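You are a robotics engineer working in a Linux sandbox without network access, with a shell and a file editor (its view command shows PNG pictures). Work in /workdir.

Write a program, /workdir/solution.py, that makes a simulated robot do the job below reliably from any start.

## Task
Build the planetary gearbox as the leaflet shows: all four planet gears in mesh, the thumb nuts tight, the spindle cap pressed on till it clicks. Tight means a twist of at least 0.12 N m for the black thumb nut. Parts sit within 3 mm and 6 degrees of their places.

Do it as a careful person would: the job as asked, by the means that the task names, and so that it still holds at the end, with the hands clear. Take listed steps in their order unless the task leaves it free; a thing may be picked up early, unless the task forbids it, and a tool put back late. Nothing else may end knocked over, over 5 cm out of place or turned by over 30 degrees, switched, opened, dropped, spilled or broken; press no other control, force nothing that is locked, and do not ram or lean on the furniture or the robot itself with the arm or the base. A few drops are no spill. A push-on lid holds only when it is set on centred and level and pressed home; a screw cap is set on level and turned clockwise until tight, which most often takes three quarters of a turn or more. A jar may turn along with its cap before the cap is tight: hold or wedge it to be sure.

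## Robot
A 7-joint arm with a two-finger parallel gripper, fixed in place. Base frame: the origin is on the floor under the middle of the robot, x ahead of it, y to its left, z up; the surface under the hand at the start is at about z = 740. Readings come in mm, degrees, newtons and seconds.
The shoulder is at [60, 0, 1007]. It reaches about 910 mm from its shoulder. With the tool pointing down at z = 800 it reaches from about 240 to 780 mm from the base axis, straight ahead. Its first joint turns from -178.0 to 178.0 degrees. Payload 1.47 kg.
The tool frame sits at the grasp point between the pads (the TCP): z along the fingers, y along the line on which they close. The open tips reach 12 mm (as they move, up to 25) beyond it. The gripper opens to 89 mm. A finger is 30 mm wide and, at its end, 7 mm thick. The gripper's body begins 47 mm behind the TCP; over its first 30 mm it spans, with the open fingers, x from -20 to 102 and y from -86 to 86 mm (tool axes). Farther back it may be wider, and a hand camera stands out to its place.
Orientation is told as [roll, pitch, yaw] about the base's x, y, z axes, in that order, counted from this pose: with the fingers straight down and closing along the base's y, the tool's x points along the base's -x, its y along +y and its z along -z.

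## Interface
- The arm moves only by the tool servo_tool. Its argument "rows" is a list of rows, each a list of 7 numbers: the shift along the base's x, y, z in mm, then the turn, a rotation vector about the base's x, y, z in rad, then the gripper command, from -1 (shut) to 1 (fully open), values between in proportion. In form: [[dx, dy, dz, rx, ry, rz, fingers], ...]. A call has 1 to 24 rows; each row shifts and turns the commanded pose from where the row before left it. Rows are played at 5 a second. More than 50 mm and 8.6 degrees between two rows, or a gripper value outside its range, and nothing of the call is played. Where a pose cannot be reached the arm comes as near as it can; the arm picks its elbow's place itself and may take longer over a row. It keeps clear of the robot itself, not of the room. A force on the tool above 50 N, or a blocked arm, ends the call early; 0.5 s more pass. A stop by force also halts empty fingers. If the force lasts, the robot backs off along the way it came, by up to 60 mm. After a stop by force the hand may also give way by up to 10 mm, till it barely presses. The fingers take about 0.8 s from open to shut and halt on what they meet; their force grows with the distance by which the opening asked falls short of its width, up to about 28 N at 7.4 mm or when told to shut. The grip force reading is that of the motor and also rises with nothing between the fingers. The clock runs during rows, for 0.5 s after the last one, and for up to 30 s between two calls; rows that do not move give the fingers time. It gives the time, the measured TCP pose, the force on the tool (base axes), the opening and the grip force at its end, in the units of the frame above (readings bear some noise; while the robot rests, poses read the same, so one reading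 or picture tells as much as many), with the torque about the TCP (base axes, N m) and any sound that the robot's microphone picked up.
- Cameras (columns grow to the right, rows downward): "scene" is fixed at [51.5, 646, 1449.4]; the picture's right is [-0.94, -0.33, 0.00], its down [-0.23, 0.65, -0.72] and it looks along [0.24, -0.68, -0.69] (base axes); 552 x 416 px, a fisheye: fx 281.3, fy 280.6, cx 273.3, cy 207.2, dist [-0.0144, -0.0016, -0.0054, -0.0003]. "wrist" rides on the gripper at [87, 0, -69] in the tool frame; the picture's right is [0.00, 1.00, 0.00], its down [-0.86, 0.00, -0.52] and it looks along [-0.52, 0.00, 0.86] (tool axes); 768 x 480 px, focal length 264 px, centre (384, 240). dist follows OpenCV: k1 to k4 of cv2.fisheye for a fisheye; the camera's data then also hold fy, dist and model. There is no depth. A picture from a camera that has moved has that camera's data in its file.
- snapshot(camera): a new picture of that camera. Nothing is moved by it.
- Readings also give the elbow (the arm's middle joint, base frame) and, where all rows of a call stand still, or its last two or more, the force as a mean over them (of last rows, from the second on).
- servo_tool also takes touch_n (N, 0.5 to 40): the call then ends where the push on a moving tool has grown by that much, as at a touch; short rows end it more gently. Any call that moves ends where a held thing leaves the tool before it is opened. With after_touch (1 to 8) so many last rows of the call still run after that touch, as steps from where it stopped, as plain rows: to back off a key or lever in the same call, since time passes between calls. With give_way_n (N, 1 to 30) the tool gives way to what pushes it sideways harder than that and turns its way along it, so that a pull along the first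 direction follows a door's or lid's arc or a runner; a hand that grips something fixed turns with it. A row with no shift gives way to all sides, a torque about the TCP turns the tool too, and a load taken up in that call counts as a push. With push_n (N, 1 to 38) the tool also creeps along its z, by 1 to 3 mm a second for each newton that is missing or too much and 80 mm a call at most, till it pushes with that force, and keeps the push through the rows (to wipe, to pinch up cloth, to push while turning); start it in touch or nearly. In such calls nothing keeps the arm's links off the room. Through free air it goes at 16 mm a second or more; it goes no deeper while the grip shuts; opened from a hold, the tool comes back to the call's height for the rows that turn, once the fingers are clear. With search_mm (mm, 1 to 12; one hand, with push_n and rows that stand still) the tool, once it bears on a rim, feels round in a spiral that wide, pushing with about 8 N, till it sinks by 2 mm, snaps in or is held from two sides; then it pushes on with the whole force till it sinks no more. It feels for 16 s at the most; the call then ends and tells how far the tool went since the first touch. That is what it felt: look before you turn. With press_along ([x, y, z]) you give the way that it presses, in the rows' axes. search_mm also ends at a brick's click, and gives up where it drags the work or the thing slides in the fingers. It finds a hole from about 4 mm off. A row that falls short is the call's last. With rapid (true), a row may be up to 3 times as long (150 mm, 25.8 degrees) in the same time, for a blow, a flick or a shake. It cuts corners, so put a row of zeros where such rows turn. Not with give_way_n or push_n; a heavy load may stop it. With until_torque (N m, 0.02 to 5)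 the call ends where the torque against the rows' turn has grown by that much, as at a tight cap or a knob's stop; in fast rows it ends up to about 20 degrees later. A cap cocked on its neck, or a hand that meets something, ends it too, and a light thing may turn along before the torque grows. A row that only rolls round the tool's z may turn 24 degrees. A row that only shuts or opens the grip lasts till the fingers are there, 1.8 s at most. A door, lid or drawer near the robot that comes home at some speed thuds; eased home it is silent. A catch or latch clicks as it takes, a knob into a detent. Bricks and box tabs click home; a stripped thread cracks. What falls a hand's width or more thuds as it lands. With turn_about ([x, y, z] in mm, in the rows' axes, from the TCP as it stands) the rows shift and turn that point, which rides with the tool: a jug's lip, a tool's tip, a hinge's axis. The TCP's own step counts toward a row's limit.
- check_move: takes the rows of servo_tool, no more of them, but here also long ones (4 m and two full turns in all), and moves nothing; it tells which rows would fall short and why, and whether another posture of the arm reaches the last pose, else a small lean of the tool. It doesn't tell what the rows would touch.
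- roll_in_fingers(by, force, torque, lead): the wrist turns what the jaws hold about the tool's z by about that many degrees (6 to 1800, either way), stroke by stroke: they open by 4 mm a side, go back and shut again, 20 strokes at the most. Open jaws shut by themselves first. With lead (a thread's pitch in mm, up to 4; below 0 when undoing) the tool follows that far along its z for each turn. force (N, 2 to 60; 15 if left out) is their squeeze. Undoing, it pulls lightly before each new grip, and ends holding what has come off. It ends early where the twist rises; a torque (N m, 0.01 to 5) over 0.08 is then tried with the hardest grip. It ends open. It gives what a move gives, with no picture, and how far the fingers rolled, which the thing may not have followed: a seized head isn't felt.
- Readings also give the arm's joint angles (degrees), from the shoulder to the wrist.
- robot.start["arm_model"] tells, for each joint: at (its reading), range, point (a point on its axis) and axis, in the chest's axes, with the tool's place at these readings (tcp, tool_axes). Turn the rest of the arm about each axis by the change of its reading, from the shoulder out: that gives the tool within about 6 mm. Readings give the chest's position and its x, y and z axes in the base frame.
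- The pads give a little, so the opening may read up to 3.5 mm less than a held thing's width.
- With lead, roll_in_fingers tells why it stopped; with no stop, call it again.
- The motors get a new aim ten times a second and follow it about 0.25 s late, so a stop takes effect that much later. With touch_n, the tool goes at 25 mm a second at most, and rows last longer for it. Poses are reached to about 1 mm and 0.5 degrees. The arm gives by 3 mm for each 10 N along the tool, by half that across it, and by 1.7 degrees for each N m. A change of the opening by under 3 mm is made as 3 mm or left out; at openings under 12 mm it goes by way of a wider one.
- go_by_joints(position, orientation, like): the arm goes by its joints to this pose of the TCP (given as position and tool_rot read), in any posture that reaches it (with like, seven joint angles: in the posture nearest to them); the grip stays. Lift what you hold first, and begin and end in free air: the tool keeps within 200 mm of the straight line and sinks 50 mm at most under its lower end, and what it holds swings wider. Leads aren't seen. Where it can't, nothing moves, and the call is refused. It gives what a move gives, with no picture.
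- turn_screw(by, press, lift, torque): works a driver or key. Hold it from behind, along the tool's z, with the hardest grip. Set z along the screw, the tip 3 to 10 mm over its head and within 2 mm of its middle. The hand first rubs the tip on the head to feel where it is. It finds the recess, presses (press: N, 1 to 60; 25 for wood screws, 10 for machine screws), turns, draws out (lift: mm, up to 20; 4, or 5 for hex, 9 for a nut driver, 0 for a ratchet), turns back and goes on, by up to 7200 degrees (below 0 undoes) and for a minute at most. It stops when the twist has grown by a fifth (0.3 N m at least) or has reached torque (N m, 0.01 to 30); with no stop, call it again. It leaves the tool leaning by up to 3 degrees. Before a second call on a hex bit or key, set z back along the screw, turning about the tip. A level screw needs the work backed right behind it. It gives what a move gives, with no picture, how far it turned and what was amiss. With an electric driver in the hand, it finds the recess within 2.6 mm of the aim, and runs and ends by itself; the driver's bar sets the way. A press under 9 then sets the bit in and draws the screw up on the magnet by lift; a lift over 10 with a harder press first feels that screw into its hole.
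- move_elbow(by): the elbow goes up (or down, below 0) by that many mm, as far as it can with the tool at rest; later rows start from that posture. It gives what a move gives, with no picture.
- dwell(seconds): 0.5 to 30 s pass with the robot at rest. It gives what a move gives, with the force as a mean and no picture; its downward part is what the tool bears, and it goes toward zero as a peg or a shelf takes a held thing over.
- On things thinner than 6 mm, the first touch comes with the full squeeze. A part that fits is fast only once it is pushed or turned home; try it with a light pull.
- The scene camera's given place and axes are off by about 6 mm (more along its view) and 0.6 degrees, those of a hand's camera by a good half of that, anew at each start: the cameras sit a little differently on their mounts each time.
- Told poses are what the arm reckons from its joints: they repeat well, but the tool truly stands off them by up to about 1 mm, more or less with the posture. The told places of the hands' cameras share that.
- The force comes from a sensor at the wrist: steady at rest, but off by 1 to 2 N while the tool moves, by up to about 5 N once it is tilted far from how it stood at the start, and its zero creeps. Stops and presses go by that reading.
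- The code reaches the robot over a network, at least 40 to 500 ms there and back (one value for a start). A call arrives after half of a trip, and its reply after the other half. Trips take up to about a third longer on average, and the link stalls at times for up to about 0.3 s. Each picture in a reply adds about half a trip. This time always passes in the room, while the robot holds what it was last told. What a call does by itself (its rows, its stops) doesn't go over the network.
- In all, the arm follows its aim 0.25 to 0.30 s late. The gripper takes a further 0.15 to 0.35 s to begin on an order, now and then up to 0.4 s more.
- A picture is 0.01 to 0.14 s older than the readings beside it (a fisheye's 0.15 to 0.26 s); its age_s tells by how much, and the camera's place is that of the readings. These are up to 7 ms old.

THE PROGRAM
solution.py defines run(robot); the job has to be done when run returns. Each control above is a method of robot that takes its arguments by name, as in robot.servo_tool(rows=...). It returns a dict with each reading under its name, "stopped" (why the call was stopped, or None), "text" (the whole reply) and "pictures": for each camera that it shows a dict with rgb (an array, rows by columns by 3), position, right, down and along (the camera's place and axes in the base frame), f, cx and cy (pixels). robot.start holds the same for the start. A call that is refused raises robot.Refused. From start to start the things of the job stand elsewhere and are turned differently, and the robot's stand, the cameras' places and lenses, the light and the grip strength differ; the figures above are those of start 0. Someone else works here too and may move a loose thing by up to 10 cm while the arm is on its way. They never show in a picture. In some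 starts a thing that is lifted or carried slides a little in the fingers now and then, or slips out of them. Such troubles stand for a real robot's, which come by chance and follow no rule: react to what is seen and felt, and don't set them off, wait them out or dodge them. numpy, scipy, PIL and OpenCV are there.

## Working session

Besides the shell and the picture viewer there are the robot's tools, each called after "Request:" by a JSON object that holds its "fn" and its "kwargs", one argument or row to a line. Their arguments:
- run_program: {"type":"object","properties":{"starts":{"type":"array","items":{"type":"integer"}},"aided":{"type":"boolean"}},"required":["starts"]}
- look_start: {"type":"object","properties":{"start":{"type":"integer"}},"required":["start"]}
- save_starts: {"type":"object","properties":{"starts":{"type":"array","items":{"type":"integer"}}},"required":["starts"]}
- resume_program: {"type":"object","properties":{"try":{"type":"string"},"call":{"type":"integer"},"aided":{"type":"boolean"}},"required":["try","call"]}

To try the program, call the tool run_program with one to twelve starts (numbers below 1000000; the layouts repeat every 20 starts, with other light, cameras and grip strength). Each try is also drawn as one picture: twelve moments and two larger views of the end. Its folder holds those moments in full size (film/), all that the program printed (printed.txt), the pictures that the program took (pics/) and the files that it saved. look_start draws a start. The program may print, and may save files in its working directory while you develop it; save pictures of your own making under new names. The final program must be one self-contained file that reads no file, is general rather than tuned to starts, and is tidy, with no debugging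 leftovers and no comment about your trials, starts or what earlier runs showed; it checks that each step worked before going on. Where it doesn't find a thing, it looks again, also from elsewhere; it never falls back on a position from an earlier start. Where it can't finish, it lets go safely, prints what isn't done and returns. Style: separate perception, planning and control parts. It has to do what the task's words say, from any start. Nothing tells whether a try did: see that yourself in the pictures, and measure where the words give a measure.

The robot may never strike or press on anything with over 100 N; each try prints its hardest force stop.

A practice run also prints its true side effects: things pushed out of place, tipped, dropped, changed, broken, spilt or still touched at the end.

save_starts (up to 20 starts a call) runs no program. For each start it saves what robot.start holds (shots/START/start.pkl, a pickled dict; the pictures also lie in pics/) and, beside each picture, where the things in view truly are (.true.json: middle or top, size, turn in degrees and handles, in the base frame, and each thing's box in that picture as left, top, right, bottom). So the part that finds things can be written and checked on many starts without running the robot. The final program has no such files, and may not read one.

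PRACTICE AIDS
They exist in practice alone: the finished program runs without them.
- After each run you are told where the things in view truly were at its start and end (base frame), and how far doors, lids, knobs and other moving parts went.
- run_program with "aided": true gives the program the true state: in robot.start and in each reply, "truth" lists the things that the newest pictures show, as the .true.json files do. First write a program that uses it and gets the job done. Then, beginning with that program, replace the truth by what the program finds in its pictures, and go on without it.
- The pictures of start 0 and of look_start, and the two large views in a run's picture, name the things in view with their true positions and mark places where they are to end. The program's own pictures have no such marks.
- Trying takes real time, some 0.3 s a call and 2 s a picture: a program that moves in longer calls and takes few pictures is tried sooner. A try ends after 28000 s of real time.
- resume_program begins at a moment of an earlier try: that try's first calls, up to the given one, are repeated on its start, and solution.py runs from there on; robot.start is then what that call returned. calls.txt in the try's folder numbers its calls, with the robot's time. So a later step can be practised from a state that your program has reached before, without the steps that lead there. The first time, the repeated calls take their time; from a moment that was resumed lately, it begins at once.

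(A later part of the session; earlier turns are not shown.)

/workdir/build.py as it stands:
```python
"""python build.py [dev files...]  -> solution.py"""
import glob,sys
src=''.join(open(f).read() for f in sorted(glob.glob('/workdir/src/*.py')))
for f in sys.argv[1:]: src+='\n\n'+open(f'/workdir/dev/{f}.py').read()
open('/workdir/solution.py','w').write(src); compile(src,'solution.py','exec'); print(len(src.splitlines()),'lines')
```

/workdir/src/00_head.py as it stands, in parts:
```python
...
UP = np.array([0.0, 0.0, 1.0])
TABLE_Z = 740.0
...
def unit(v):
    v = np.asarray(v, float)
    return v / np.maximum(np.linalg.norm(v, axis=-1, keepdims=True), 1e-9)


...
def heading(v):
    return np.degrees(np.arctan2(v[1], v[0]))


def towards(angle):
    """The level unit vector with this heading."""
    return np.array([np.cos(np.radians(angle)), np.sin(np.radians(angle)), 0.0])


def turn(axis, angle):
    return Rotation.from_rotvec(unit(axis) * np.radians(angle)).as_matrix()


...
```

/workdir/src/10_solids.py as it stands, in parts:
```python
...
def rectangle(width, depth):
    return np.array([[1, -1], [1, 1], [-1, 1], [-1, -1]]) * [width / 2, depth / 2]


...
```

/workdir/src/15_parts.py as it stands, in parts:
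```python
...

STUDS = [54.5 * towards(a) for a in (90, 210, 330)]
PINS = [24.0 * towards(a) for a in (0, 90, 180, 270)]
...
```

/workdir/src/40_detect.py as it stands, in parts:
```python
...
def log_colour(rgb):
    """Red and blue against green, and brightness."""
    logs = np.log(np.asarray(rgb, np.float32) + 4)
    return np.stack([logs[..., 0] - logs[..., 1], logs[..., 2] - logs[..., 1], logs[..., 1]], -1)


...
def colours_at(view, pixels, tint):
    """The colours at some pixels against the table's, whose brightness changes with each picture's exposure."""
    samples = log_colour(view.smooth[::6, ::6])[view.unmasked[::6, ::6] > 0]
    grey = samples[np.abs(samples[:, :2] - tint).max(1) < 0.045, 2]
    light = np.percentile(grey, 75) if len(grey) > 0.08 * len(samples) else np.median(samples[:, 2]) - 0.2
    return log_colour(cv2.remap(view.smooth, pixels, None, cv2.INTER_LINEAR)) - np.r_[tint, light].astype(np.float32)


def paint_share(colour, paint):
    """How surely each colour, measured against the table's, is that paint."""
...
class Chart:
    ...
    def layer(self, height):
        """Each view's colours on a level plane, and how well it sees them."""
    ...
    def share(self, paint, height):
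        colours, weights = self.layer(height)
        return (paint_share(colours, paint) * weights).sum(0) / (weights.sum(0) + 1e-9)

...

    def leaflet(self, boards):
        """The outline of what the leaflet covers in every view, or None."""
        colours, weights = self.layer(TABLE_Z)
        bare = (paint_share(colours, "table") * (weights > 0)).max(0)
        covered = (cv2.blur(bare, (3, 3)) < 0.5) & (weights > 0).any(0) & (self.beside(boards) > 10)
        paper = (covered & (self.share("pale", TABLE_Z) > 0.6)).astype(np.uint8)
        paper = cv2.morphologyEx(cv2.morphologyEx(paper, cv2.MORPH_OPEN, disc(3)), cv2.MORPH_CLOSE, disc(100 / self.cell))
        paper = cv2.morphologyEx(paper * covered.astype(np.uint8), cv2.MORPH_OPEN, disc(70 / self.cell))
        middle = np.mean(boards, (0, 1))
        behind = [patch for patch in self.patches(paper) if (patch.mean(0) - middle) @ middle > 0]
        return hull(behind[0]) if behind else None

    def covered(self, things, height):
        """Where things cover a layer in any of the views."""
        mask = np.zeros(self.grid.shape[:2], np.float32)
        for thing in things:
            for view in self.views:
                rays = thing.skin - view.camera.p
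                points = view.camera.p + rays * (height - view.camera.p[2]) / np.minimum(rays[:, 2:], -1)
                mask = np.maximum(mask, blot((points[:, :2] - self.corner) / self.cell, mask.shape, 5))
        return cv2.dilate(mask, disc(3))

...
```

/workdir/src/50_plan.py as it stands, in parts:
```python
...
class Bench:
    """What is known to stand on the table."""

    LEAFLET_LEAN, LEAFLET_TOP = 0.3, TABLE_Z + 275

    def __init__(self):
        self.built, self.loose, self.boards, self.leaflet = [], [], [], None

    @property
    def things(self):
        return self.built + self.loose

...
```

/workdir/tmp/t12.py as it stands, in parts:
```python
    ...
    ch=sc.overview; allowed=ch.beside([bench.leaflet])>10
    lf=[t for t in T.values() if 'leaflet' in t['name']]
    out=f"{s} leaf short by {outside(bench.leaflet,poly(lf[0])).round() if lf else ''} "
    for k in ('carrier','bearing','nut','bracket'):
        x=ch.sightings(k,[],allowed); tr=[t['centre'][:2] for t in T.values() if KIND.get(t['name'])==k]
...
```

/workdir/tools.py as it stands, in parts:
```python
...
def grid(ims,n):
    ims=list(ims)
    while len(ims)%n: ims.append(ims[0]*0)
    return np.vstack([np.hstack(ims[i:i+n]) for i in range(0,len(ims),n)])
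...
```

View /workdir/tmp/a.png

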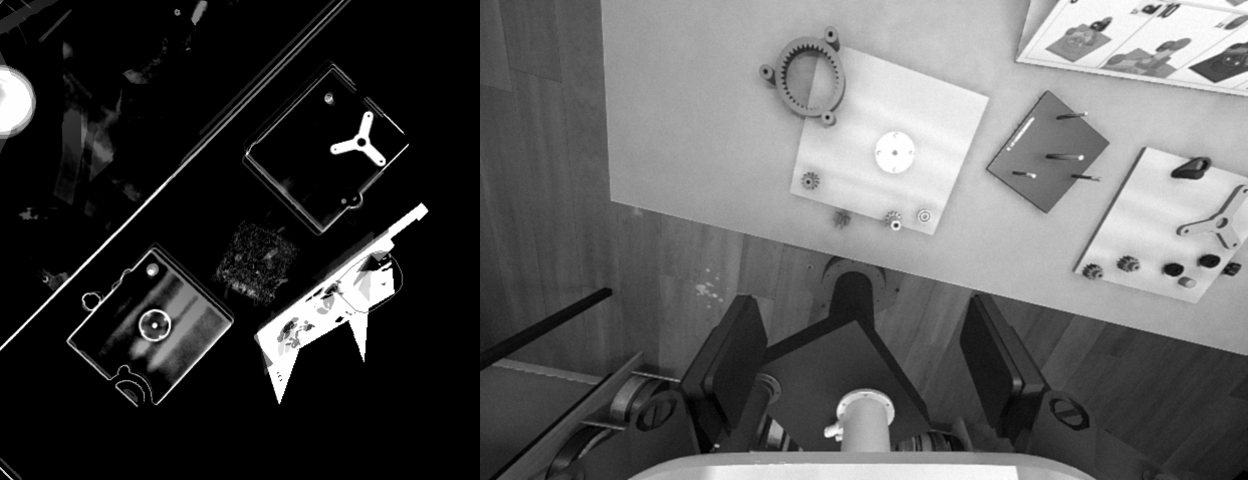

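```bash
cd /workdir && python - <<'E'
p='src/40_detect.py'; s=open(p).read()
s=s.replace('''    return log_colour(cv2.remap(view.smooth, pixels, None, cv2.INTER_LINEAR)) - np.r_[tint, light].astype(np.float32)
''','''    rgb = cv2.remap(view.smooth, pixels, None, cv2.INTER_LINEAR)
    colours = log_colour(rgb) - np.r_[tint, light].astype(np.float32)
    clipped = rgb.max(-1) > 247  # only wood and white things are bright enough to lose their colour that way
    woody = clipped & (colours[..., 1] < -0.17) & (rgb[..., 2] < 228)
    colours[clipped & ~woody, :2] = 0.09, -0.08
    colours[woody & (colours[..., 1] > -0.55) & (colours[..., 0] < 0.4), :2] = 0.22, -0.31
    return colours
''')
a=s.index('    def leaflet(self'); b=s.index('    def covered(')
s=s[:a]+'''    def leaflet(self, boards):
        """The footprint of the leaflet, found by its front edge, or None."""
        colours, weights = self.layer(TABLE_Z)
        bare = (paint_share(colours, "table") * (weights > 0)).max(0)
        signs = (self.share("pale", TABLE_Z) * (1 - bare) - bare).astype(np.float32)
        middle, half = np.mean(boards, (0, 1)), int(250 / self.cell)
        behind = (self.grid - middle) @ unit(middle) > 50
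        offsets = (np.indices((2 * half + 1,) * 2).T - half) * self.cell
        best, found = 0.35, None
        for facing in heading(middle) + np.arange(-60, 61, 2):
            depth, across = offsets @ towards(facing)[:2], np.abs(offsets @ towards(facing + 90)[:2])
            inside = (np.abs(depth - 25) < 25) & (across < LEAFLET_WIDTH / 2)
            around = (np.abs(depth - 10) < 40) & (across < LEAFLET_WIDTH / 2 + 30) & ~inside
            score = cv2.filter2D(signs, -1, (inside / inside.sum() - around / around.sum()) / 2) * behind
            if score.max() > best:
                best, front = score.max(), self.grid.reshape(-1, 2)[score.argmax()]
                found = front + (rectangle(LEAFLET_DEPTH, LEAFLET_WIDTH) + [LEAFLET_DEPTH / 2, 0]) @ turn(UP, -facing)[:2, :2]
        return found

'''+s[b:]
open(p,'w').write(s)
p='src/15_parts.py'; s=open(p).read()
s=s.replace("STUDS = [","LEAFLET_WIDTH, LEAFLET_DEPTH, LEAFLET_HEIGHT = 420.0, 193.0, 265.0\nSTUDS = [",1)
open(p,'w').write(s)
p='src/50_plan.py'; s=open(p).read()
s=s.replace("0.3, TABLE_Z + 275","0.3, TABLE_Z + LEAFLET_HEIGHT + 10")
open(p,'w').write(s)
p='tmp/t12.py'; s=open(p).read()
s=s.replace("""    lf=[t for t in T.values() if 'leaflet' in t['name']]
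""","""    lf=[t for l in L for t in l['truth'] if 'leaflet' in t['name']]
""").replace("""for k in ('carrier','bearing','nut','bracket'):""","""out+=f"boards {[int(min(np.linalg.norm(b.mean(0)-t['centre'][:2]) for l in L for t in l['truth'] if 'board' in t['name'])) for b in bench.boards]} "
    for k in ('carrier','bearing','bracket'):""").replace("x[:4]","x[:3]")
open(p,'w').write(s)
E
time python tmp/t12.py
```

```text
41 leaf short by [25. 25. -1.  1.] boards [1, 1] carrier [2, 489, 172] bearing [314, 0, 332] bracket [14, 223, 487] 
42 leaf short by  boards [1, 0] carrier [0, 483, 295] bearing [378, 374, 2] bracket [14, 484, 623] 
45 leaf short by [ 7.  5. -0.  0.] boards [0, 0] carrier [2, 458, 333] bearing [1, 398, 389] bracket [14, 465, 614] 
47 leaf short by [ 0. -0.  2.  4.] boards [1, 0] carrier [1, 406] bearing [0, 349, 333] bracket [15, 407, 203] 
48 leaf short by [ 0.  1.  0. -0.] boards [0, 1] carrier [1, 515] bearing [1, 385] bracket [14, 499, 515] 
50 leaf short by [ 4.  6.  2. -2.] boards [2, 1] carrier [2, 442, 432] bearing [371, 370, 1] bracket [13, 445, 519] 
53 leaf short by [ 5.  5.  4. -1.] boards [1, 0] carrier [1, 461, 429] bearing [0, 396, 402] bracket [15, 463, 135] 
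55 leaf short by [ 4.  4.  2. -1.] boards [0, 0] carrier [1, 511, 255] bearing [369, 2, 61] bracket [15, 513, 643] 
56 leaf short by [ 4.  1. -1.  5.] boards [1, 1] carrier [0, 473, 239] bearing [379, 1, 376] bracket [14, 154, 473] 
57 leaf short by [ 7.  6.  0. -0.] boards [0, 1] carrier [0, 415, 367] bearing [1, 401, 390] bracket [12, 409, 130] 
58 leaf short by [-1.  1.  4.  5.] boards [0, 0] carrier [0, 488, 536] bearing [0, 366, 236] bracket [13, 536, 694] 
59 leaf short by [ 5.  1. -0. 11.] boards [1, 1] carrier [2, 552, 556] bearing [2, 426, 113] bracket [12, 154, 545] 
real	0m20.988s
user	0m20.902s
sys	0m0.271s
```

```bash
cd /workdir && python - <<'E'
p='src/40_detect.py'; s=open(p).read()
s=s.replace("""    clipped = rgb.max(-1) > 247  # only wood and white things are bright enough to lose their colour that way
""","""    clipped = (rgb.max(-1) > 247) & (rgb[..., 1] > 170)  # overexposed wood and white get their colours back
""")
open(p,'w').write(s)
E
python tmp/t12.py | tail -2; python build.py watch trace
```

```text
58 leaf short by [-1.  1.  4.  5.] boards [0, 0] carrier [0, 488, 536] bearing [0, 366, 236] bracket [13, 536, 694] 
59 leaf short by [ 5.  1. -0. 11.] boards [1, 1] carrier [2, 552, 556] bearing [2, 426, 113] bracket [12, 154, 545] 
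1976 lines
```

Request:
{"fn": "run_program", "kwargs": {
  "starts": [41,42,45,47,48,50,53,55,56,57,58,59],
  "aided": true
}}

```text
start 41: the program ran to its end; ended at 406 s after 254 calls; force stops 0; side effects: gb sun is still touched; picture: runs/015_start41/film.png
truly, at the start (base frame, mm): gearbox base middle [546.0, 335.0, 778.0], turned -137.0 degrees; thrust bearing middle [390.0, 408.0, 759.0], turned -41.0 degrees; planet carrier middle [457.0, 540.0, 761.0], turned -23.0 degrees; ring gear middle [284.0, 643.0, 767.0], turned 77.0 degrees; sun gear middle [304.0, 460.0, 770.0], turned -110.0 degrees; planet gear middle [217.0, 531.0, 760.0], turned 35.0 degrees; planet gear middle [261.0, 489.0, 760.0], turned 142.0 degrees; planet gear middle [623.0, 133.0, 760.0], turned 142.0 degrees; planet gear middle [761.0, 11.0, 756.0], turned -152.0 degrees; top bracket middle [785.0, 177.0, 753.0], turned -37.0 degrees; gearbox crank middle [689.0, 270.0, 765.0], turned -37.0 degrees; black thumb nut middle [622.0, 255.0, 756.0], turned -65.0 degrees; black thumb nut middle [577.0, 217.0, 750.0], turned 102.0 degrees; black thumb nut middle [701.0, 71.0, 756.0], turned -146.0 degrees; spindle cap middle [734.0, 52.0, 756.0], turned -37.0 degrees; gear board middle [370.0, 530.0, 750.0], turned -41.0 degrees
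truly, at the end (base frame, mm): gearbox base middle [546.0, 335.0, 778.0], turned -137.0 degrees; planet carrier middle [546.0, 335.0, 769.0], turned -47.0 degrees; ring gear middle [548.0, 343.0, 769.0], turned -17.0 degrees; sun gear middle [292.0, 372.0, 1055.0], turned 149.0 degrees; planet gear middle [218.0, 526.0, 760.0], turned 36.0 degrees; planet gear middle [262.0, 485.0, 760.0], turned 143.0 degrees; planet gear middle [623.0, 133.0, 760.0], turned 142.0 degrees; planet gear middle [761.0, 11.0, 756.0], turned -152.0 degrees; top bracket middle [785.0, 177.0, 753.0], turned -37.0 degrees; gearbox crank middle [689.0, 270.0, 765.0], turned -37.0 degrees; black thumb nut middle [622.0, 255.0, 756.0], turned -65.0 degrees; black thumb nut middle [577.0, 217.0, 750.0], turned 102.0 degrees; black thumb nut middle [701.0, 71.0, 756.0], turned -146.0 degrees; spindle cap middle [734.0, 52.0, 756.0], turned -37.0 degrees; gear board middle [371.0, 526.0, 750.0], turned -40.0 degrees
Stopped: the fingers did not get round the sun. Not fitted: sun, planet, planet, planet, planet, bracket, nut, nut, nut, crank, cap.

start 42: the program ran to its end; ended at 1058 s after 572 calls; force stops 1, the hardest at 50 N; side effects: none; picture: runs/015_start42/film.png
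truly, at the start (base frame, mm): gearbox base middle [345.0, 288.0, 778.0], turned 93.0 degrees; thrust bearing middle [201.0, 344.0, 759.0], turned -45.0 degrees; planet carrier middle [247.0, 444.0, 761.0], turned -55.0 degrees; ring gear middle [161.0, 599.0, 768.0], turned 110.0 degrees; sun gear middle [157.0, 391.0, 770.0], turned -45.0 degrees; planet gear middle [29.0, 499.0, 756.0], turned -30.0 degrees; planet gear middle [119.0, 428.0, 760.0], turned 102.0 degrees; planet gear middle [436.0, 138.0, 760.0], turned -74.0 degrees; planet gear middle [465.0, 87.0, 760.0], turned 124.0 degrees; top bracket middle [619.0, 133.0, 753.0], turned -42.0 degrees; gearbox crank middle [551.0, 200.0, 765.0], turned -95.0 degrees; black thumb nut middle [483.0, 168.0, 756.0], turned 31.0 degrees; black thumb nut middle [525.0, 103.0, 756.0], turned 51.0 degrees; black thumb nut middle [511.0, 55.0, 756.0], turned -42.0 degrees; spindle cap middle [579.0, 17.0, 756.0], turned 178.0 degrees; gear board middle [191.0, 468.0, 750.0], turned -45.0 degrees
truly, at the end (base frame, mm): gearbox base middle [345.0, 288.0, 778.0], turned 93.0 degrees; planet carrier middle [345.0, 288.0, 769.0], turned -87.0 degrees; ring gear middle [349.0, 295.0, 769.0], turned -27.0 degrees; sun gear middle [345.0, 288.0, 784.0], turned -146.0 degrees; planet gear middle [346.0, 264.0, 774.0], turned -14.0 degrees; planet gear middle [321.0, 287.0, 774.0], turned -133.0 degrees; planet gear middle [344.0, 312.0, 774.0], turned -13.0 degrees; planet gear middle [369.0, 289.0, 774.0], turned 107.0 degrees; top bracket middle [352.0, 300.0, 793.0], turned -27.0 degrees; gearbox crank middle [551.0, 200.0, 765.0], turned -95.0 degrees; black thumb nut middle [291.0, 285.0, 803.0], turned -6.0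 degrees; black thumb nut middle [375.0, 243.0, 803.0], turned -78.0 degrees; spindle cap middle [579.0, 17.0, 756.0], turned 178.0 degrees; cover board middle [546.0, 134.0, 744.0], turned -42.0 degrees; gearbox leaflet middle [566.0, 525.0, 873.0], turned -49.0 degrees
Stopped: a nut is nowhere to be seen. Not fitted: nut, crank, cap.

start 45: the program ran to its end; ended at 1048 s after 516 calls; force stops 0; side effects: none; picture: runs/015_start45/film.png
truly, at the start (base frame, mm): gearbox base middle [403.0, 268.0, 778.0], turned -15.0 degrees; thrust bearing middle [221.0, 314.0, 759.0], turned -40.0 degrees; planet carrier middle [286.0, 367.0, 761.0], turned 157.0 degrees; ring gear middle [140.0, 526.0, 768.0], turned -74.0 degrees; sun gear middle [172.0, 357.0, 770.0], turned -40.0 degrees; planet gear middle [75.0, 436.0, 760.0], turned -40.0 degrees; planet gear middle [123.0, 396.0, 760.0], turned -40.0 degrees; planet gear middle [579.0, 64.0, 760.0], turned -66.0 degrees; planet gear middle [642.0, 28.0, 760.0], turned -103.0 degrees; top bracket middle [667.0, 108.0, 753.0], turned -34.0 degrees; gearbox crank middle [591.0, 167.0, 765.0], turned -75.0 degrees; black thumb nut middle [459.0, 61.0, 756.0], turned 12.0 degrees; black thumb nut middle [515.0, 26.0, 756.0], turned -52.0 degrees; black thumb nut middle [571.0, 15.0, 756.0], turned -34.0 degrees; spindle cap middle [623.0, -20.0, 756.0], turned -34.0 degrees; gear board middle [199.0, 436.0, 750.0], turned -40.0 degrees
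truly, at the end (base frame, mm): gearbox base middle [403.0, 267.0, 778.0], turned -15.0 degrees; planet carrier middle [403.0, 267.0, 769.0], turned 163.0 degrees; ring gear middle [409.0, 261.0, 769.0], turned -135.0 degrees; planet gear middle [426.0, 260.0, 774.0], turned -145.0 degrees; planet gear middle [396.0, 244.0, 774.0], turned 127.0 degrees; planet gear middle [380.0, 274.0, 774.0], turned 95.0 degrees; planet gear middle [410.0, 290.0, 774.0], turned -27.0 degrees; top bracket middle [407.0, 280.0, 793.0], turned -15.0 degrees; gearbox crank middle [415.0, 264.0, 813.0], turned -15.0 degrees; black thumb nut middle [351.0, 253.0, 803.0], turned -10.0 degrees; black thumb nut middle [441.0, 229.0, 803.0], turned -92.0 degrees; black thumb nut middle [417.0, 319.0, 803.0], turned -56.0 degrees; spindle cap middle [403.0, 267.0, 813.0], turned -19.0 degrees; gearbox leaflet middle [616.0, 455.0, 873.0], turned -39.0 degrees; cover board middle [594.0, 98.0, 744.0], turned -34.0 degrees; gear board middle [199.0, 436.0, 750.0], turned -40.0 degrees
The gearbox is built.

start 47: the program ran to its end; ended at 844 s after 435 calls; force stops 0; side effects: none; picture: runs/015_start47/film.png
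truly, at the start (base frame, mm): gearbox base middle [406.0, -99.0, 778.0], turned 84.0 degrees; thrust bearing middle [342.0, 50.0, 759.0], turned -86.0 degrees; planet carrier middle [483.0, 24.0, 760.0], turned 76.0 degrees; ring gear middle [519.0, 262.0, 766.0], turned -162.0 degrees; sun gear middle [320.0, 104.0, 770.0], turned -67.0 degrees; planet gear middle [347.0, 280.0, 757.0], turned 82.0 degrees; planet gear middle [313.0, 159.0, 760.0], turned -116.0 degrees; planet gear middle [298.0, -224.0, 752.0], turned 96.0 degrees; planet gear middle [355.0, -276.0, 760.0], turned 151.0 degrees; top bracket middle [489.0, -381.0, 753.0], turned -90.0 degrees; gearbox crank middle [485.0, -257.0, 765.0], turned 121.0 degrees; black thumb nut middle [414.0, -209.0, 756.0], turned -127.0 degrees; black thumb nut middle [323.0, -420.0, 751.0], turned -41.0 degrees; black thumb nut middle [362.0, -365.0, 756.0], turned 85.0 degrees; spindle cap middle [391.0, -422.0, 756.0], turned -27.0 degrees; cover board middle [440.0, -327.0, 744.0], turned -90.0 degrees
truly, at the end (base frame, mm): gearbox base middle [406.0, -100.0, 778.0], turned 84.0 degrees; planet carrier middle [406.0, -100.0, 769.0], turned -6.0 degrees; ring gear middle [409.0, -108.0, 769.0], turned -156.0 degrees; planet gear middle [382.0, -97.0, 774.0], turned 39.0 degrees; planet gear middle [408.0, -76.0, 774.0], turned 129.0 degrees; planet gear middle [403.0, -124.0, 774.0], turned -141.0 degrees; planet gear middle [429.0, -103.0, 774.0], turned -170.0 degrees; top bracket middle [414.0, -89.0, 793.0], turned -36.0 degrees; gearbox crank middle [408.0, -87.0, 813.0], turned 82.0 degrees; black thumb nut middle [352.0, -95.0, 803.0], turned -168.0 degrees; black thumb nut middle [437.0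, -57.0, 803.0], turned -100.0 degrees; black thumb nut middle [428.0, -150.0, 803.0], turned 42.0 degrees; spindle cap middle [406.0, -100.0, 813.0], turned -52.0 degrees; gearbox leaflet middle [710.0, -83.0, 873.0], turned -87.0 degrees; cover board middle [440.0, -327.0, 744.0], turned -90.0 degrees; gear board middle [415.0, 151.0, 750.0], turned -86.0 degrees
The gearbox is built.

start 48: the program ran to its end; ended at 798 s after 438 calls; force stops 0; side effects: none; picture: runs/015_start48/film.png
truly, at the start (base frame, mm): gearbox base middle [441.0, -41.0, 778.0], turned 85.0 degrees; thrust bearing middle [328.0, 111.0, 759.0], turned -94.0 degrees; planet carrier middle [464.0, 171.0, 761.0], turned 76.0 degrees; ring gear middle [444.0, 319.0, 768.0], turned -21.0 degrees; sun gear middle [335.0, 176.0, 770.0], turned -94.0 degrees; planet gear middle [343.0, 301.0, 760.0], turned -94.0 degrees; planet gear middle [338.0, 239.0, 760.0], turned -94.0 degrees; planet gear middle [386.0, -155.0, 757.0], turned 167.0 degrees; planet gear middle [336.0, -176.0, 760.0], turned -86.0 degrees; top bracket middle [479.0, -345.0, 753.0], turned -90.0 degrees; gearbox crank middle [513.0, -230.0, 765.0], turned 46.0 degrees; black thumb nut middle [436.0, -166.0, 756.0], turned -128.0 degrees; black thumb nut middle [307.0, -223.0, 752.0], turned 90.0 degrees; black thumb nut middle [388.0, -342.0, 756.0], turned 163.0 degrees; spindle cap middle [348.0, -380.0, 756.0], turned -90.0 degrees; cover board middle [430.0, -290.0, 744.0], turned -90.0 degrees
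truly, at the end (base frame, mm): gearbox base middle [441.0, -41.0, 778.0], turned 85.0 degrees; planet carrier middle [441.0, -41.0, 769.0], turned 87.0 degrees; ring gear middle [446.0, -35.0, 769.0], turned -35.0 degrees; planet gear middle [417.0, -40.0, 774.0], turned -143.0 degrees; planet gear middle [442.0, -17.0, 774.0], turned 126.0 degrees; planet gear middle [465.0, -43.0, 774.0], turned -173.0 degrees; planet gear middle [439.0, -65.0, 774.0], turned -113.0 degrees; top bracket middle [449.0, -30.0, 793.0], turned -35.0 degrees; gearbox crank middle [442.0, -29.0, 813.0], turned 86.0 degrees; black thumb nut middle [387.0, -37.0, 803.0], turned -178.0 degrees; black thumb nut middle [472.0, 3.0, 803.0], turned -71.0 degrees; black thumb nut middle [464.0, -90.0, 803.0], turned 171.0 degrees; spindle cap middle [441.0, -41.0, 813.0], turned 21.0 degrees; gearbox leaflet middle [705.0, -107.0, 873.0], turned -94.0 degrees; cover board middle [430.0, -290.0, 744.0], turned -90.0 degrees; gear board middle [415.0, 200.0, 750.0], turned -94.0 degrees
The gearbox is built.

start 50: the program ran to its end; ended at 869 s after 445 calls; force stops 0; side effects: none; picture: runs/015_start50/film.png
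truly, at the start (base frame, mm): gearbox base middle [549.0, 305.0, 778.0], turned -38.0 degrees; thrust bearing middle [327.0, 384.0, 759.0], turned -48.0 degrees; planet carrier middle [448.0, 448.0, 760.0], turned -65.0 degrees; ring gear middle [293.0, 629.0, 768.0], turned 102.0 degrees; sun gear middle [331.0, 306.0, 761.0], turned 80.0 degrees; planet gear middle [193.0, 504.0, 760.0], turned -4.0 degrees; planet gear middle [213.0, 557.0, 760.0], turned 58.0 degrees; planet gear middle [612.0, 134.0, 760.0], turned -175.0 degrees; planet gear middle [558.0, 62.0, 752.0], turned -52.0 degrees; top bracket middle [759.0, 130.0, 753.0], turned -45.0 degrees; gearbox crank middle [652.0, 200.0, 765.0], turned -111.0 degrees; black thumb nut middle [580.0, 189.0, 756.0], turned -147.0 degrees; black thumb nut middle [709.0, -33.0, 749.0], turned -156.0 degrees; black thumb nut middle [648.0, 57.0, 756.0], turned -45.0 degrees; spindle cap middle [719.0, 35.0, 756.0], turned -49.0 degrees; cover board middle [686.0, 134.0, 744.0], turned -45.0 degrees
truly, at the end (base frame, mm): gearbox base middle [549.0, 305.0, 778.0], turned -38.0 degrees; planet carrier middle [549.0, 305.0, 769.0], turned 53.0 degrees; ring gear middle [541.0, 306.0, 769.0], turned 82.0 degrees; planet gear middle [530.0, 319.0, 774.0], turned 65.0 degrees; planet gear middle [535.0, 286.0, 774.0], turned 36.0 degrees; planet gear middle [564.0, 324.0, 774.0], turned 125.0 degrees; top bracket middle [557.0, 316.0, 793.0], turned -38.0 degrees; gearbox crank middle [559.0, 297.0, 813.0], turned -38.0 degrees; black thumb nut middle [582.0, 348.0, 803.0], turned 168.0 degrees; black thumb nut middle [570.0, 255.0, 803.0], turned -167.0 degrees; black thumb nut middle [495.0, 312.0, 803.0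], turned -71.0 degrees; spindle cap middle [549.0, 305.0, 813.0], turned -73.0 degrees; cover board middle [686.0, 135.0, 744.0], turned -45.0 degrees; gear board middle [323.0, 508.0, 750.0], turned -48.0 degrees
The gearbox is built.

start 53: the program ran to its end; ended at 950 s after 428 calls; force stops 0; side effects: none; picture: runs/015_start53/film.png
truly, at the start (base frame, mm): gearbox base middle [503.0, 229.0, 778.0], turned -34.0 degrees; thrust bearing middle [291.0, 252.0, 759.0], turned -47.0 degrees; planet carrier middle [362.0, 289.0, 761.0], turned 178.0 degrees; ring gear middle [304.0, 534.0, 766.0], turned -21.0 degrees; sun gear middle [248.0, 301.0, 770.0], turned -47.0 degrees; planet gear middle [115.0, 401.0, 757.0], turned 88.0 degrees; planet gear middle [203.0, 346.0, 760.0], turned -47.0 degrees; planet gear middle [561.0, -21.0, 760.0], turned -131.0 degrees; planet gear middle [725.0, -124.0, 756.0], turned 87.0 degrees; top bracket middle [735.0, 12.0, 753.0], turned -41.0 degrees; gearbox crank middle [631.0, 40.0, 765.0], turned -142.0 degrees; black thumb nut middle [556.0, 65.0, 756.0], turned -123.0 degrees; black thumb nut middle [588.0, 156.0, 747.0], turned -12.0 degrees; black thumb nut middle [669.0, -58.0, 756.0], turned 17.0 degrees; spindle cap middle [676.0, -110.0, 756.0], turned -41.0 degrees; gear board middle [284.0, 376.0, 750.0], turned -47.0 degrees
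truly, at the end (base frame, mm): gearbox base middle [504.0, 228.0, 778.0], turned -34.0 degrees; planet carrier middle [504.0, 229.0, 769.0], turned 148.0 degrees; ring gear middle [509.0, 236.0, 769.0], turned -34.0 degrees; planet gear middle [525.0, 216.0, 774.0], turned -20.0 degrees; planet gear middle [491.0, 208.0, 774.0], turned -50.0 degrees; planet gear middle [484.0, 242.0, 774.0], turned 10.0 degrees; top bracket middle [512.0, 240.0, 793.0], turned -34.0 degrees; gearbox crank middle [515.0, 222.0, 813.0], turned -32.0 degrees; black thumb nut middle [528.0, 180.0, 803.0], turned -170.0 degrees; black thumb nut middle [534.0, 273.0, 803.0], turned -23.0 degrees; black thumb nut middle [450.0, 232.0, 803.0], turned -20.0 degrees; spindle cap middle [504.0, 228.0, 813.0], turned -51.0 degrees; gearbox leaflet middle [685.0, 358.0, 873.0], turned -49.0 degrees; gear board middle [284.0, 376.0, 750.0], turned -47.0 degrees; cover board middle [661.0, 11.0, 744.0], turned -41.0 degrees
The gearbox is built.

start 55: the program ran to its end; ended at 322 s after 172 calls; force stops 0; side effects: gb sun on the floor; picture: runs/015_start55/film.png
truly, at the start (base frame, mm): gearbox base middle [369.0, 257.0, 778.0], turned -2.0 degrees; thrust bearing middle [235.0, 337.0, 759.0], turned -44.0 degrees; planet carrier middle [279.0, 446.0, 761.0], turned 166.0 degrees; ring gear middle [123.0, 547.0, 768.0], turned 53.0 degrees; sun gear middle [71.0, 378.0, 752.0], turned -24.0 degrees; planet gear middle [176.0, 333.0, 756.0], turned 136.0 degrees; planet gear middle [232.0, 508.0, 760.0], turned -112.0 degrees; planet gear middle [434.0, 74.0, 756.0], turned 62.0 degrees; planet gear middle [568.0, -61.0, 756.0], turned -132.0 degrees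; top bracket middle [653.0, 95.0, 753.0], turned -45.0 degrees; gearbox crank middle [585.0, 201.0, 765.0], turned 141.0 degrees; black thumb nut middle [650.0, -18.0, 751.0], turned 40.0 degrees; black thumb nut middle [535.0, 113.0, 756.0], turned -45.0 degrees; black thumb nut middle [542.0, 43.0, 756.0], turned -27.0 degrees; spindle cap middle [585.0, -23.0, 756.0], turned -45.0 degrees; gear board middle [223.0, 460.0, 750.0], turned -44.0 degrees
truly, at the end (base frame, mm): gearbox base middle [369.0, 257.0, 778.0], turned -2.0 degrees; planet carrier middle [369.0, 256.0, 769.0], turned 178.0 degrees; ring gear middle [369.0, 265.0, 769.0], turned -1.0 degrees; sun gear middle [-547.0, 44.0, 21.0], turned -93.0 degrees; planet gear middle [176.0, 333.0, 756.0], turned 136.0 degrees; planet gear middle [232.0, 508.0, 760.0], turned -112.0 degrees; planet gear middle [434.0, 74.0, 756.0], turned 62.0 degrees; planet gear middle [568.0, -61.0, 756.0], turned -132.0 degrees; top bracket middle [653.0, 95.0, 753.0], turned -45.0 degrees; gearbox crank middle [585.0, 201.0, 765.0], turned 141.0 degrees; black thumb nut middle [650.0, -18.0, 751.0], turned 40.0 degrees; black thumb nut middle [535.0, 113.0, 756.0], turned -45.0 degrees; black thumb nut middle [542.0, 43.0, 756.0], turned -27.0 degrees; spindle cap middle [585.0, -23.0, 756.0], turned -45.0 degrees; gear board middle [223.0, 460.0, 750.0], turned -44.0 degrees
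Stopped: a sun is nowhere to be seen. Not fitted: sun, planet, planet, planet, planet, bracket, nut, nut, nut, crank, cap.

start 56: the program ran to its end; ended at 808 s after 440 calls; force stops 0; side effects: none; picture: runs/015_start56/film.png
truly, at the start (base frame, mm): gearbox base middle [523.0, 373.0, 778.0], turned 130.0 degrees; thrust bearing middle [311.0, 395.0, 759.0], turned -46.0 degrees; planet carrier middle [368.0, 481.0, 761.0], turned 147.0 degrees; ring gear middle [321.0, 677.0, 765.0], turned -42.0 degrees; sun gear middle [268.0, 443.0, 770.0], turned -46.0 degrees; planet gear middle [264.0, 595.0, 760.0], turned 20.0 degrees; planet gear middle [533.0, 136.0, 760.0], turned 62.0 degrees; planet gear middle [634.0, 139.0, 760.0], turned 155.0 degrees; top bracket middle [724.0, 165.0, 753.0], turned -45.0 degrees; gearbox crank middle [651.0, 225.0, 765.0], turned 62.0 degrees; black thumb nut middle [655.0, 34.0, 756.0], turned -18.0 degrees; black thumb nut middle [607.0, 297.0, 756.0], turned 4.0 degrees; black thumb nut middle [612.0, 92.0, 756.0], turned -45.0 degrees; spindle cap middle [692.0, 80.0, 756.0], turned 61.0 degrees; cover board middle [651.0, 170.0, 744.0], turned -45.0 degrees; gear board middle [303.0, 519.0, 750.0], turned -46.0 degrees
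truly, at the end (base frame, mm): gearbox base middle [523.0, 373.0, 778.0], turned 130.0 degrees; planet carrier middle [523.0, 373.0, 769.0], turned 129.0 degrees; ring gear middle [531.0, 370.0, 769.0], turned -110.0 degrees; planet gear middle [539.0, 354.0, 774.0], turned -4.0 degrees; planet gear middle [508.0, 391.0, 774.0], turned 54.0 degrees; planet gear middle [505.0, 358.0, 774.0], turned 175.0 degrees; top bracket middle [521.0, 386.0, 793.0], turned 10.0 degrees; gearbox crank middle [515.0, 383.0, 813.0], turned 130.0 degrees; black thumb nut middle [574.0, 354.0, 803.0], turned -47.0 degrees; black thumb nut middle [482.0, 338.0, 803.0], turned -27.0 degrees; spindle cap middle [523.0, 373.0, 813.0], turned 158.0 degrees; gear board middle [303.0, 519.0, 750.0], turned -46.0 degrees; cover board middle [651.0, 170.0, 744.0], turned -45.0 degrees; gearbox leaflet middle [651.0, 534.0, 873.0], turned -50.0 degrees
The gearbox is built.

start 57: the program ran to its end; ended at 374 s after 225 calls; force stops 0; side effects: none; picture: runs/015_start57/film.png
truly, at the start (base frame, mm): gearbox base middle [398.0, 252.0, 778.0], turned -43.0 degrees; thrust bearing middle [237.0, 329.0, 759.0], turned -45.0 degrees; planet carrier middle [361.0, 385.0, 758.0], turned -46.0 degrees; ring gear middle [241.0, 587.0, 768.0], turned -8.0 degrees; sun gear middle [192.0, 376.0, 770.0], turned -45.0 degrees; planet gear middle [57.0, 474.0, 757.0], turned 90.0 degrees; planet gear middle [146.0, 419.0, 760.0], turned -45.0 degrees; planet gear middle [516.0, 218.0, 757.0], turned -130.0 degrees; planet gear middle [465.0, 106.0, 760.0], turned 110.0 degrees; top bracket middle [660.0, 95.0, 753.0], turned -42.0 degrees; gearbox crank middle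 [609.0, 203.0, 765.0], turned -151.0 degrees; black thumb nut middle [502.0, 150.0, 756.0], turned -42.0 degrees; black thumb nut middle [568.0, 69.0, 756.0], turned 104.0 degrees; black thumb nut middle [541.0, 20.0, 756.0], turned 34.0 degrees; gear board middle [226.0, 453.0, 750.0], turned -45.0 degrees
truly, at the end (base frame, mm): gearbox base middle [398.0, 252.0, 778.0], turned -43.0 degrees; planet carrier middle [398.0, 252.0, 769.0], turned -133.0 degrees; ring gear middle [404.0, 258.0, 769.0], turned -43.0 degrees; sun gear middle [351.0, 360.0, 752.0], turned 86.0 degrees; planet gear middle [57.0, 474.0, 757.0], turned 90.0 degrees; planet gear middle [146.0, 419.0, 760.0], turned -45.0 degrees; planet gear middle [516.0, 218.0, 757.0], turned -130.0 degrees; planet gear middle [465.0, 106.0, 760.0], turned 110.0 degrees; top bracket middle [660.0, 95.0, 753.0], turned -42.0 degrees; gearbox crank middle [609.0, 203.0, 765.0], turned -151.0 degrees; black thumb nut middle [502.0, 150.0, 756.0], turned -42.0 degrees; black thumb nut middle [568.0, 69.0, 756.0], turned 104.0 degrees; black thumb nut middle [541.0, 20.0, 756.0], turned 34.0 degrees; spindle cap middle [617.0, 1.0, 756.0], turned 108.0 degrees; gear board middle [226.0, 453.0, 750.0], turned -45.0 degrees; gearbox leaflet middle [642.0, 418.0, 873.0], turned -43.0 degrees
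Stopped: the fingers did not get round the sun. Not fitted: sun, planet, planet, planet, planet, bracket, nut, nut, nut, crank, cap.

start 58: the program ran to its end; ended at 959 s after 454 calls; force stops 0; side effects: none; picture: runs/015_start58/film.png
truly, at the start (base frame, mm): gearbox base middle [493.0, 295.0, 778.0], turned -5.0 degrees; thrust bearing middle [303.0, 327.0, 759.0], turned -47.0 degrees; planet carrier middle [337.0, 467.0, 761.0], turned -65.0 degrees; ring gear middle [263.0, 571.0, 768.0], turned 101.0 degrees; sun gear middle [273.0, 369.0, 770.0], turned 36.0 degrees; planet gear middle [215.0, 420.0, 760.0], turned -47.0 degrees; planet gear middle [514.0, 111.0, 760.0], turned 161.0 degrees; planet gear middle [549.0, 46.0, 760.0], turned 77.0 degrees; top bracket middle [724.0, 95.0, 753.0], turned -45.0 degrees; gearbox crank middle [654.0, 207.0, 765.0], turned 118.0 degrees; black thumb nut middle [588.0, 178.0, 756.0], turned 23.0 degrees; black thumb nut middle [584.0, 85.0, 756.0], turned 97.0 degrees; black thumb nut middle [612.0, 21.0, 756.0], turned -45.0 degrees; spindle cap middle [665.0, 11.0, 756.0], turned -45.0 degrees; gear board middle [296.0, 451.0, 750.0], turned -47.0 degrees; gearbox leaflet middle [586.0, 540.0, 873.0], turned -45.0 degrees
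truly, at the end (base frame, mm): gearbox base middle [493.0, 294.0, 778.0], turned -5.0 degrees; planet carrier middle [493.0, 294.0, 769.0], turned -96.0 degrees; ring gear middle [486.0, 291.0, 769.0], turned 115.0 degrees; planet gear middle [490.0, 270.0, 774.0], turned -134.0 degrees; planet gear middle [496.0, 319.0, 774.0], turned -15.0 degrees; planet gear middle [469.0, 297.0, 774.0], turned 135.0 degrees; top bracket middle [495.0, 308.0, 793.0], turned -5.0 degrees; gearbox crank middle [505.0, 292.0, 813.0], turned -9.0 degrees; black thumb nut middle [444.0, 271.0, 803.0], turned -35.0 degrees; black thumb nut middle [537.0, 263.0, 803.0], turned 39.0 degrees; black thumb nut middle [498.0, 348.0, 803.0], turned -77.0 degrees; spindle cap middle [493.0, 294.0, 813.0], turned -45.0 degrees; gear board middle [295.0, 451.0, 750.0], turned -47.0 degrees; gearbox leaflet middle [586.0, 540.0, 873.0], turned -45.0 degrees; cover board middle [651.0, 99.0, 744.0], turned -45.0 degrees
The gearbox is built.

start 59: the program ran to its end; ended at 996 s after 478 calls; force stops 0; side effects: none; picture: runs/015_start59/film.png
truly, at the start (base frame, mm): gearbox base middle [575.0, 328.0, 778.0], turned -153.0 degrees; thrust bearing middle [368.0, 342.0, 759.0], turned -47.0 degrees; planet carrier middle [373.0, 451.0, 761.0], turned 60.0 degrees; ring gear middle [326.0, 596.0, 768.0], turned -65.0 degrees; sun gear middle [322.0, 361.0, 770.0], turned -24.0 degrees; planet gear middle [239.0, 481.0, 760.0], turned -47.0 degrees; planet gear middle [245.0, 401.0, 753.0], turned 126.0 degrees; planet gear middle [579.0, 103.0, 760.0], turned 35.0 degrees; planet gear middle [636.0, 87.0, 760.0], turned 82.0 degrees; top bracket middle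 [794.0, 95.0, 753.0], turned -45.0 degrees; gearbox crank middle [757.0, 200.0, 765.0], turned 173.0 degrees; black thumb nut middle [794.0, -18.0, 750.0], turned 30.0 degrees; black thumb nut middle [757.0, 24.0, 756.0], turned 142.0 degrees; black thumb nut middle [701.0, 38.0, 756.0], turned -29.0 degrees; spindle cap middle [718.0, -3.0, 756.0], turned -77.0 degrees; cover board middle [721.0, 99.0, 744.0], turned -45.0 degrees
truly, at the end (base frame, mm): gearbox base middle [575.0, 329.0, 778.0], turned -153.0 degrees; planet carrier middle [575.0, 328.0, 769.0], turned 26.0 degrees; ring gear middle [579.0, 322.0, 769.0], turned -153.0 degrees; planet gear middle [565.0, 350.0, 774.0], turned -19.0 degrees; planet gear middle [554.0, 318.0, 774.0], turned 103.0 degrees; top bracket middle [583.0, 340.0, 793.0], turned -33.0 degrees; gearbox crank middle [563.0, 323.0, 813.0], turned -154.0 degrees; black thumb nut middle [521.0, 332.0, 803.0], turned 35.0 degrees; black thumb nut middle [599.0, 280.0, 803.0], turned 101.0 degrees; black thumb nut middle [604.0, 374.0, 803.0], turned -55.0 degrees; spindle cap middle [575.0, 329.0, 813.0], turned -41.0 degrees; gear board middle [362.0, 466.0, 750.0], turned -47.0 degrees
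The gearbox is built.
```

```bash
cd /workdir; cat > dev/seg.sh <<'E'
#!/bin/bash
# seg.sh run pattern n : n compact log lines from the first match on
grep -v "  snap " /workdir/runs/$1/log.txt | awk -v p="$2" -v k="${K:-1}" '$0~p{c++} c>=k' | head -${3:-20} | sed -e "s/ q \[[^]]*\]//" -e "s/servo_tool //" -e "s/'//g" -e 's/  */ /g' -e 's/ cpu[0-9.]*//' -e "s/{*stopped in row \([0-9]*\): .\{0,1\}the force on the tool changed.*/TOUCH r\1/" -e "s/{*stopped in row \([0-9]*\): the torque.*/TORQUE r\1/" -e 's/, /,/g' | cut -c1-${W:-190}
E
chmod +x dev/seg.sh; for d in runs/015_start*; do echo "${d#runs/015_}: $(grep '!!' $d/log.txt | sed 's/ !! SETBACK the//' | tr '\n' ';' | cut -c1-500)"; done; dev/seg.sh 015_start41 "choose \\\\(sun" 14;  dev/seg.sh 015_start57 "choose \\\\(sun" 12
```

```text
start41: [201s #129] sun slipped out of the fingers;[251s #159] fingers did not get round the sun;[271s #171] fingers did not get round the sun;[290s #183] fingers did not get round the sun;[307s #195] fingers did not get round the sun;[356s #225] fingers did not get round the sun;[377s #238] fingers did not get round the sun;[400s #251] fingers did not get round the sun;
start42: [167s #100] fingers did not get round the carrier;[206s #122] ring is no longer where it was;[250s #145] sun is no longer where it was;[340s #195] planet is no longer where it was;[382s #218] planet is no longer where it was;[592s #313] nut slipped out of the fingers;[752s #385] hand cannot get at the nut;[782s #401] nut is no longer where it was;[797s #409] nut is no longer where it was;
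start45: [412s #226] planet did not go down onto its seat;
start47: 
start48: 
start50: [808s #406] fingers did not get round the crank;
start53: 
start55: [248s #130] fingers did not get round the sun;
start56: [273s #174] fingers did not get round the planet;[313s #202] planet slipped out of the fingers;
start57: [199s #130] sun slipped out of the fingers;[222s #144] fingers did not get round the sun;[246s #157] fingers did not get round the sun;[270s #170] fingers did not get round the sun;[296s #183] fingers did not get round the sun;[322s #196] fingers did not get round the sun;[346s #209] fingers did not get round the sun;[368s #222] fingers did not get round the sun;
start58: [439s #233] nut slipped out of the fingers;[920s #430] fingers did not get round the cap;
start59: [384s #209] fingers did not get round the planet;
[187s #121] == choose (sun) -> (<sun p[303.53 461.13 749.29] yaw10.2 tilt0.2 s0.77>,<grip w18 c0.0 lean0 p[ 0. 0. 45.7]>,True)
[192s #122] {n: 14,d: [-179.9,139.7,-9.6]} -> [303.7,460.9,855.2] [0.0,0.0,-109.8] F [-0.01,0.17,-0.03] T [0.01,0.03,0.01] w 26.8 0.1 
[192s #123] == seen sun [-0. -0.1 -0.1] [-0.1 -0.1 -0.1] s0.70
[193s #124] {n: 3,d: [-0.0,0.3,-35.4]} -> [303.1,461.3,819.9] [-0.2,-0.3,-109.8] F [-0.1,0.0,0.0] T [0.0,-0.01,0.0] w 26.8 0.0 
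[195s #125] {touch_n: 5,n: 7,d: [0.5,-0.2,-25.1]} -> [304.4,461.4,794.5] [-0.1,-0.3,-110.3] F [-0.4,0.0,0.0] T [0.0,-0.06,0.01] w 26.8 0.1 
[197s #126] {n: 2,d: [0.0,0.0,0.0]} -> [303.6,461.0,794.7] [-0.1,-0.3,-110.3] F [-0.25,0.07,-0.01] T [-0.01,-0.05,0.01] w 17.9 27.4 
[198s #127] {n: 4,d: [0.0,0.0,45.9]} -> [304.2,461.0,840.9] [-0.1,-0.3,-110.3] F [-0.2,-0.1,-0.6] T [0.02,-0.01,0.01] w 17.9 27.4 
[198s #128] == check_held p[-0.6 -0. 46.5] axis[-0.8 -0.1] yaw59.1 s0.65
[201s #129] {n: 12,d: [242.0,-124.8,33.6]} -> [464.5,378.1,879.1] [0.0,-0.5,-128.7] F [-0.4,0.1,-0.1] T [-0.01,-0.05,0.01] w 0.0 22.5 {stopped in row 7: the held thing left the tool; the com
[201s #129] !! SETBACK the sun slipped out of the fingers
[201s #129] PRINT Trying again: the sun slipped out of the fingers.
[202s #130] {n: 2,d: [0.0,0.0,5.0]} -> [464.4,378.1,884.2] [0.0,-0.4,-128.7] F [-0.5,0.1,0.0] T [-0.01,-0.06,0.01] w 0.0 21.9 
[202s #130] >> find (sun,[463.85 377.33 832.56])
[204s #131] {n: 4,d: [-18.8,-17.8,45.8]} -> [445.3,360.5,929.3] [0.1,-0.1,-137.1] F [-0.61,-0.24,0.2] T [0.03,0.01,0.01] w 88.9 0.0 
[186s #122] == choose (sun) -> (<sun p[192.06 376.54 748.43] yaw15.2 tilt0.2 s0.76>,<grip w18 c0.0 lean0 p[ 0. 0. 45.7]>,True)
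[191s #123] {n: 12,d: [-145.1,108.7,-10.4]} -> [191.9,376.7,854.7] [0.3,0.2,-135.0] F [-0.17,0.24,-0.14] T [-0.02,0.0,0.0] w 27.3 0.1 
[191s #124] == seen sun [ 0.1 -0.3 -0.1] [-0. -0. -0.2] s0.72
[192s #125] {n: 3,d: [0.1,-0.2,-35.7]} -> [191.2,376.4,819.1] [0.0,-0.1,-134.6] F [0.1,0.0,0.3] T [0.0,0.02,0.0] w 27.3 0.0 
[194s #126] {touch_n: 5,n: 7,d: [0.8,-0.0,-25.1]} -> [192.5,376.7,793.2] [0.4,-0.3,-135.0] F [0.1,0.2,0.3] T [-0.02,0.02,0.0] w 27.3 0.1 
[196s #127] {n: 2,d: [0.0,0.0,0.0]} -> [192.5,376.8,793.5] [0.4,-0.3,-135.0] F [0.15,0.23,0.55] T [-0.03,-0.01,0.0] w 17.9 21.6 
[197s #128] {n: 4,d: [0.0,0.0,46.7]} -> [192.5,376.4,840.8] [0.4,-0.3,-135.0] F [-0.5,0.5,-0.4] T [-0.06,-0.07,0.0] w 17.9 21.4 
[197s #129] == check_held p[-0.7 -0.3 45.6] axis[-0.5 0.2] yaw30.1 s0.65
[199s #130] {n: 10,d: [206.7,-123.3,32.8]} -> [395.8,254.7,877.5] [0.1,-0.6,-132.8] F [0.0,-0.2,0.3] T [0.02,0.0,0.0] w 0.0 16.9 {stopped in row 7: the held thing left the tool; the commande
[199s #130] !! SETBACK the sun slipped out of the fingers
[199s #130] PRINT Trying again: the sun slipped out of the fingers.
[200s #131] {n: 2,d: [0.0,0.0,5.0]} -> [395.8,254.2,883.3] [0.3,-0.4,-132.9] F [-0.2,-0.1,-0.1] T [0.01,-0.02,-0.01] w 0.0 16.5 
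```

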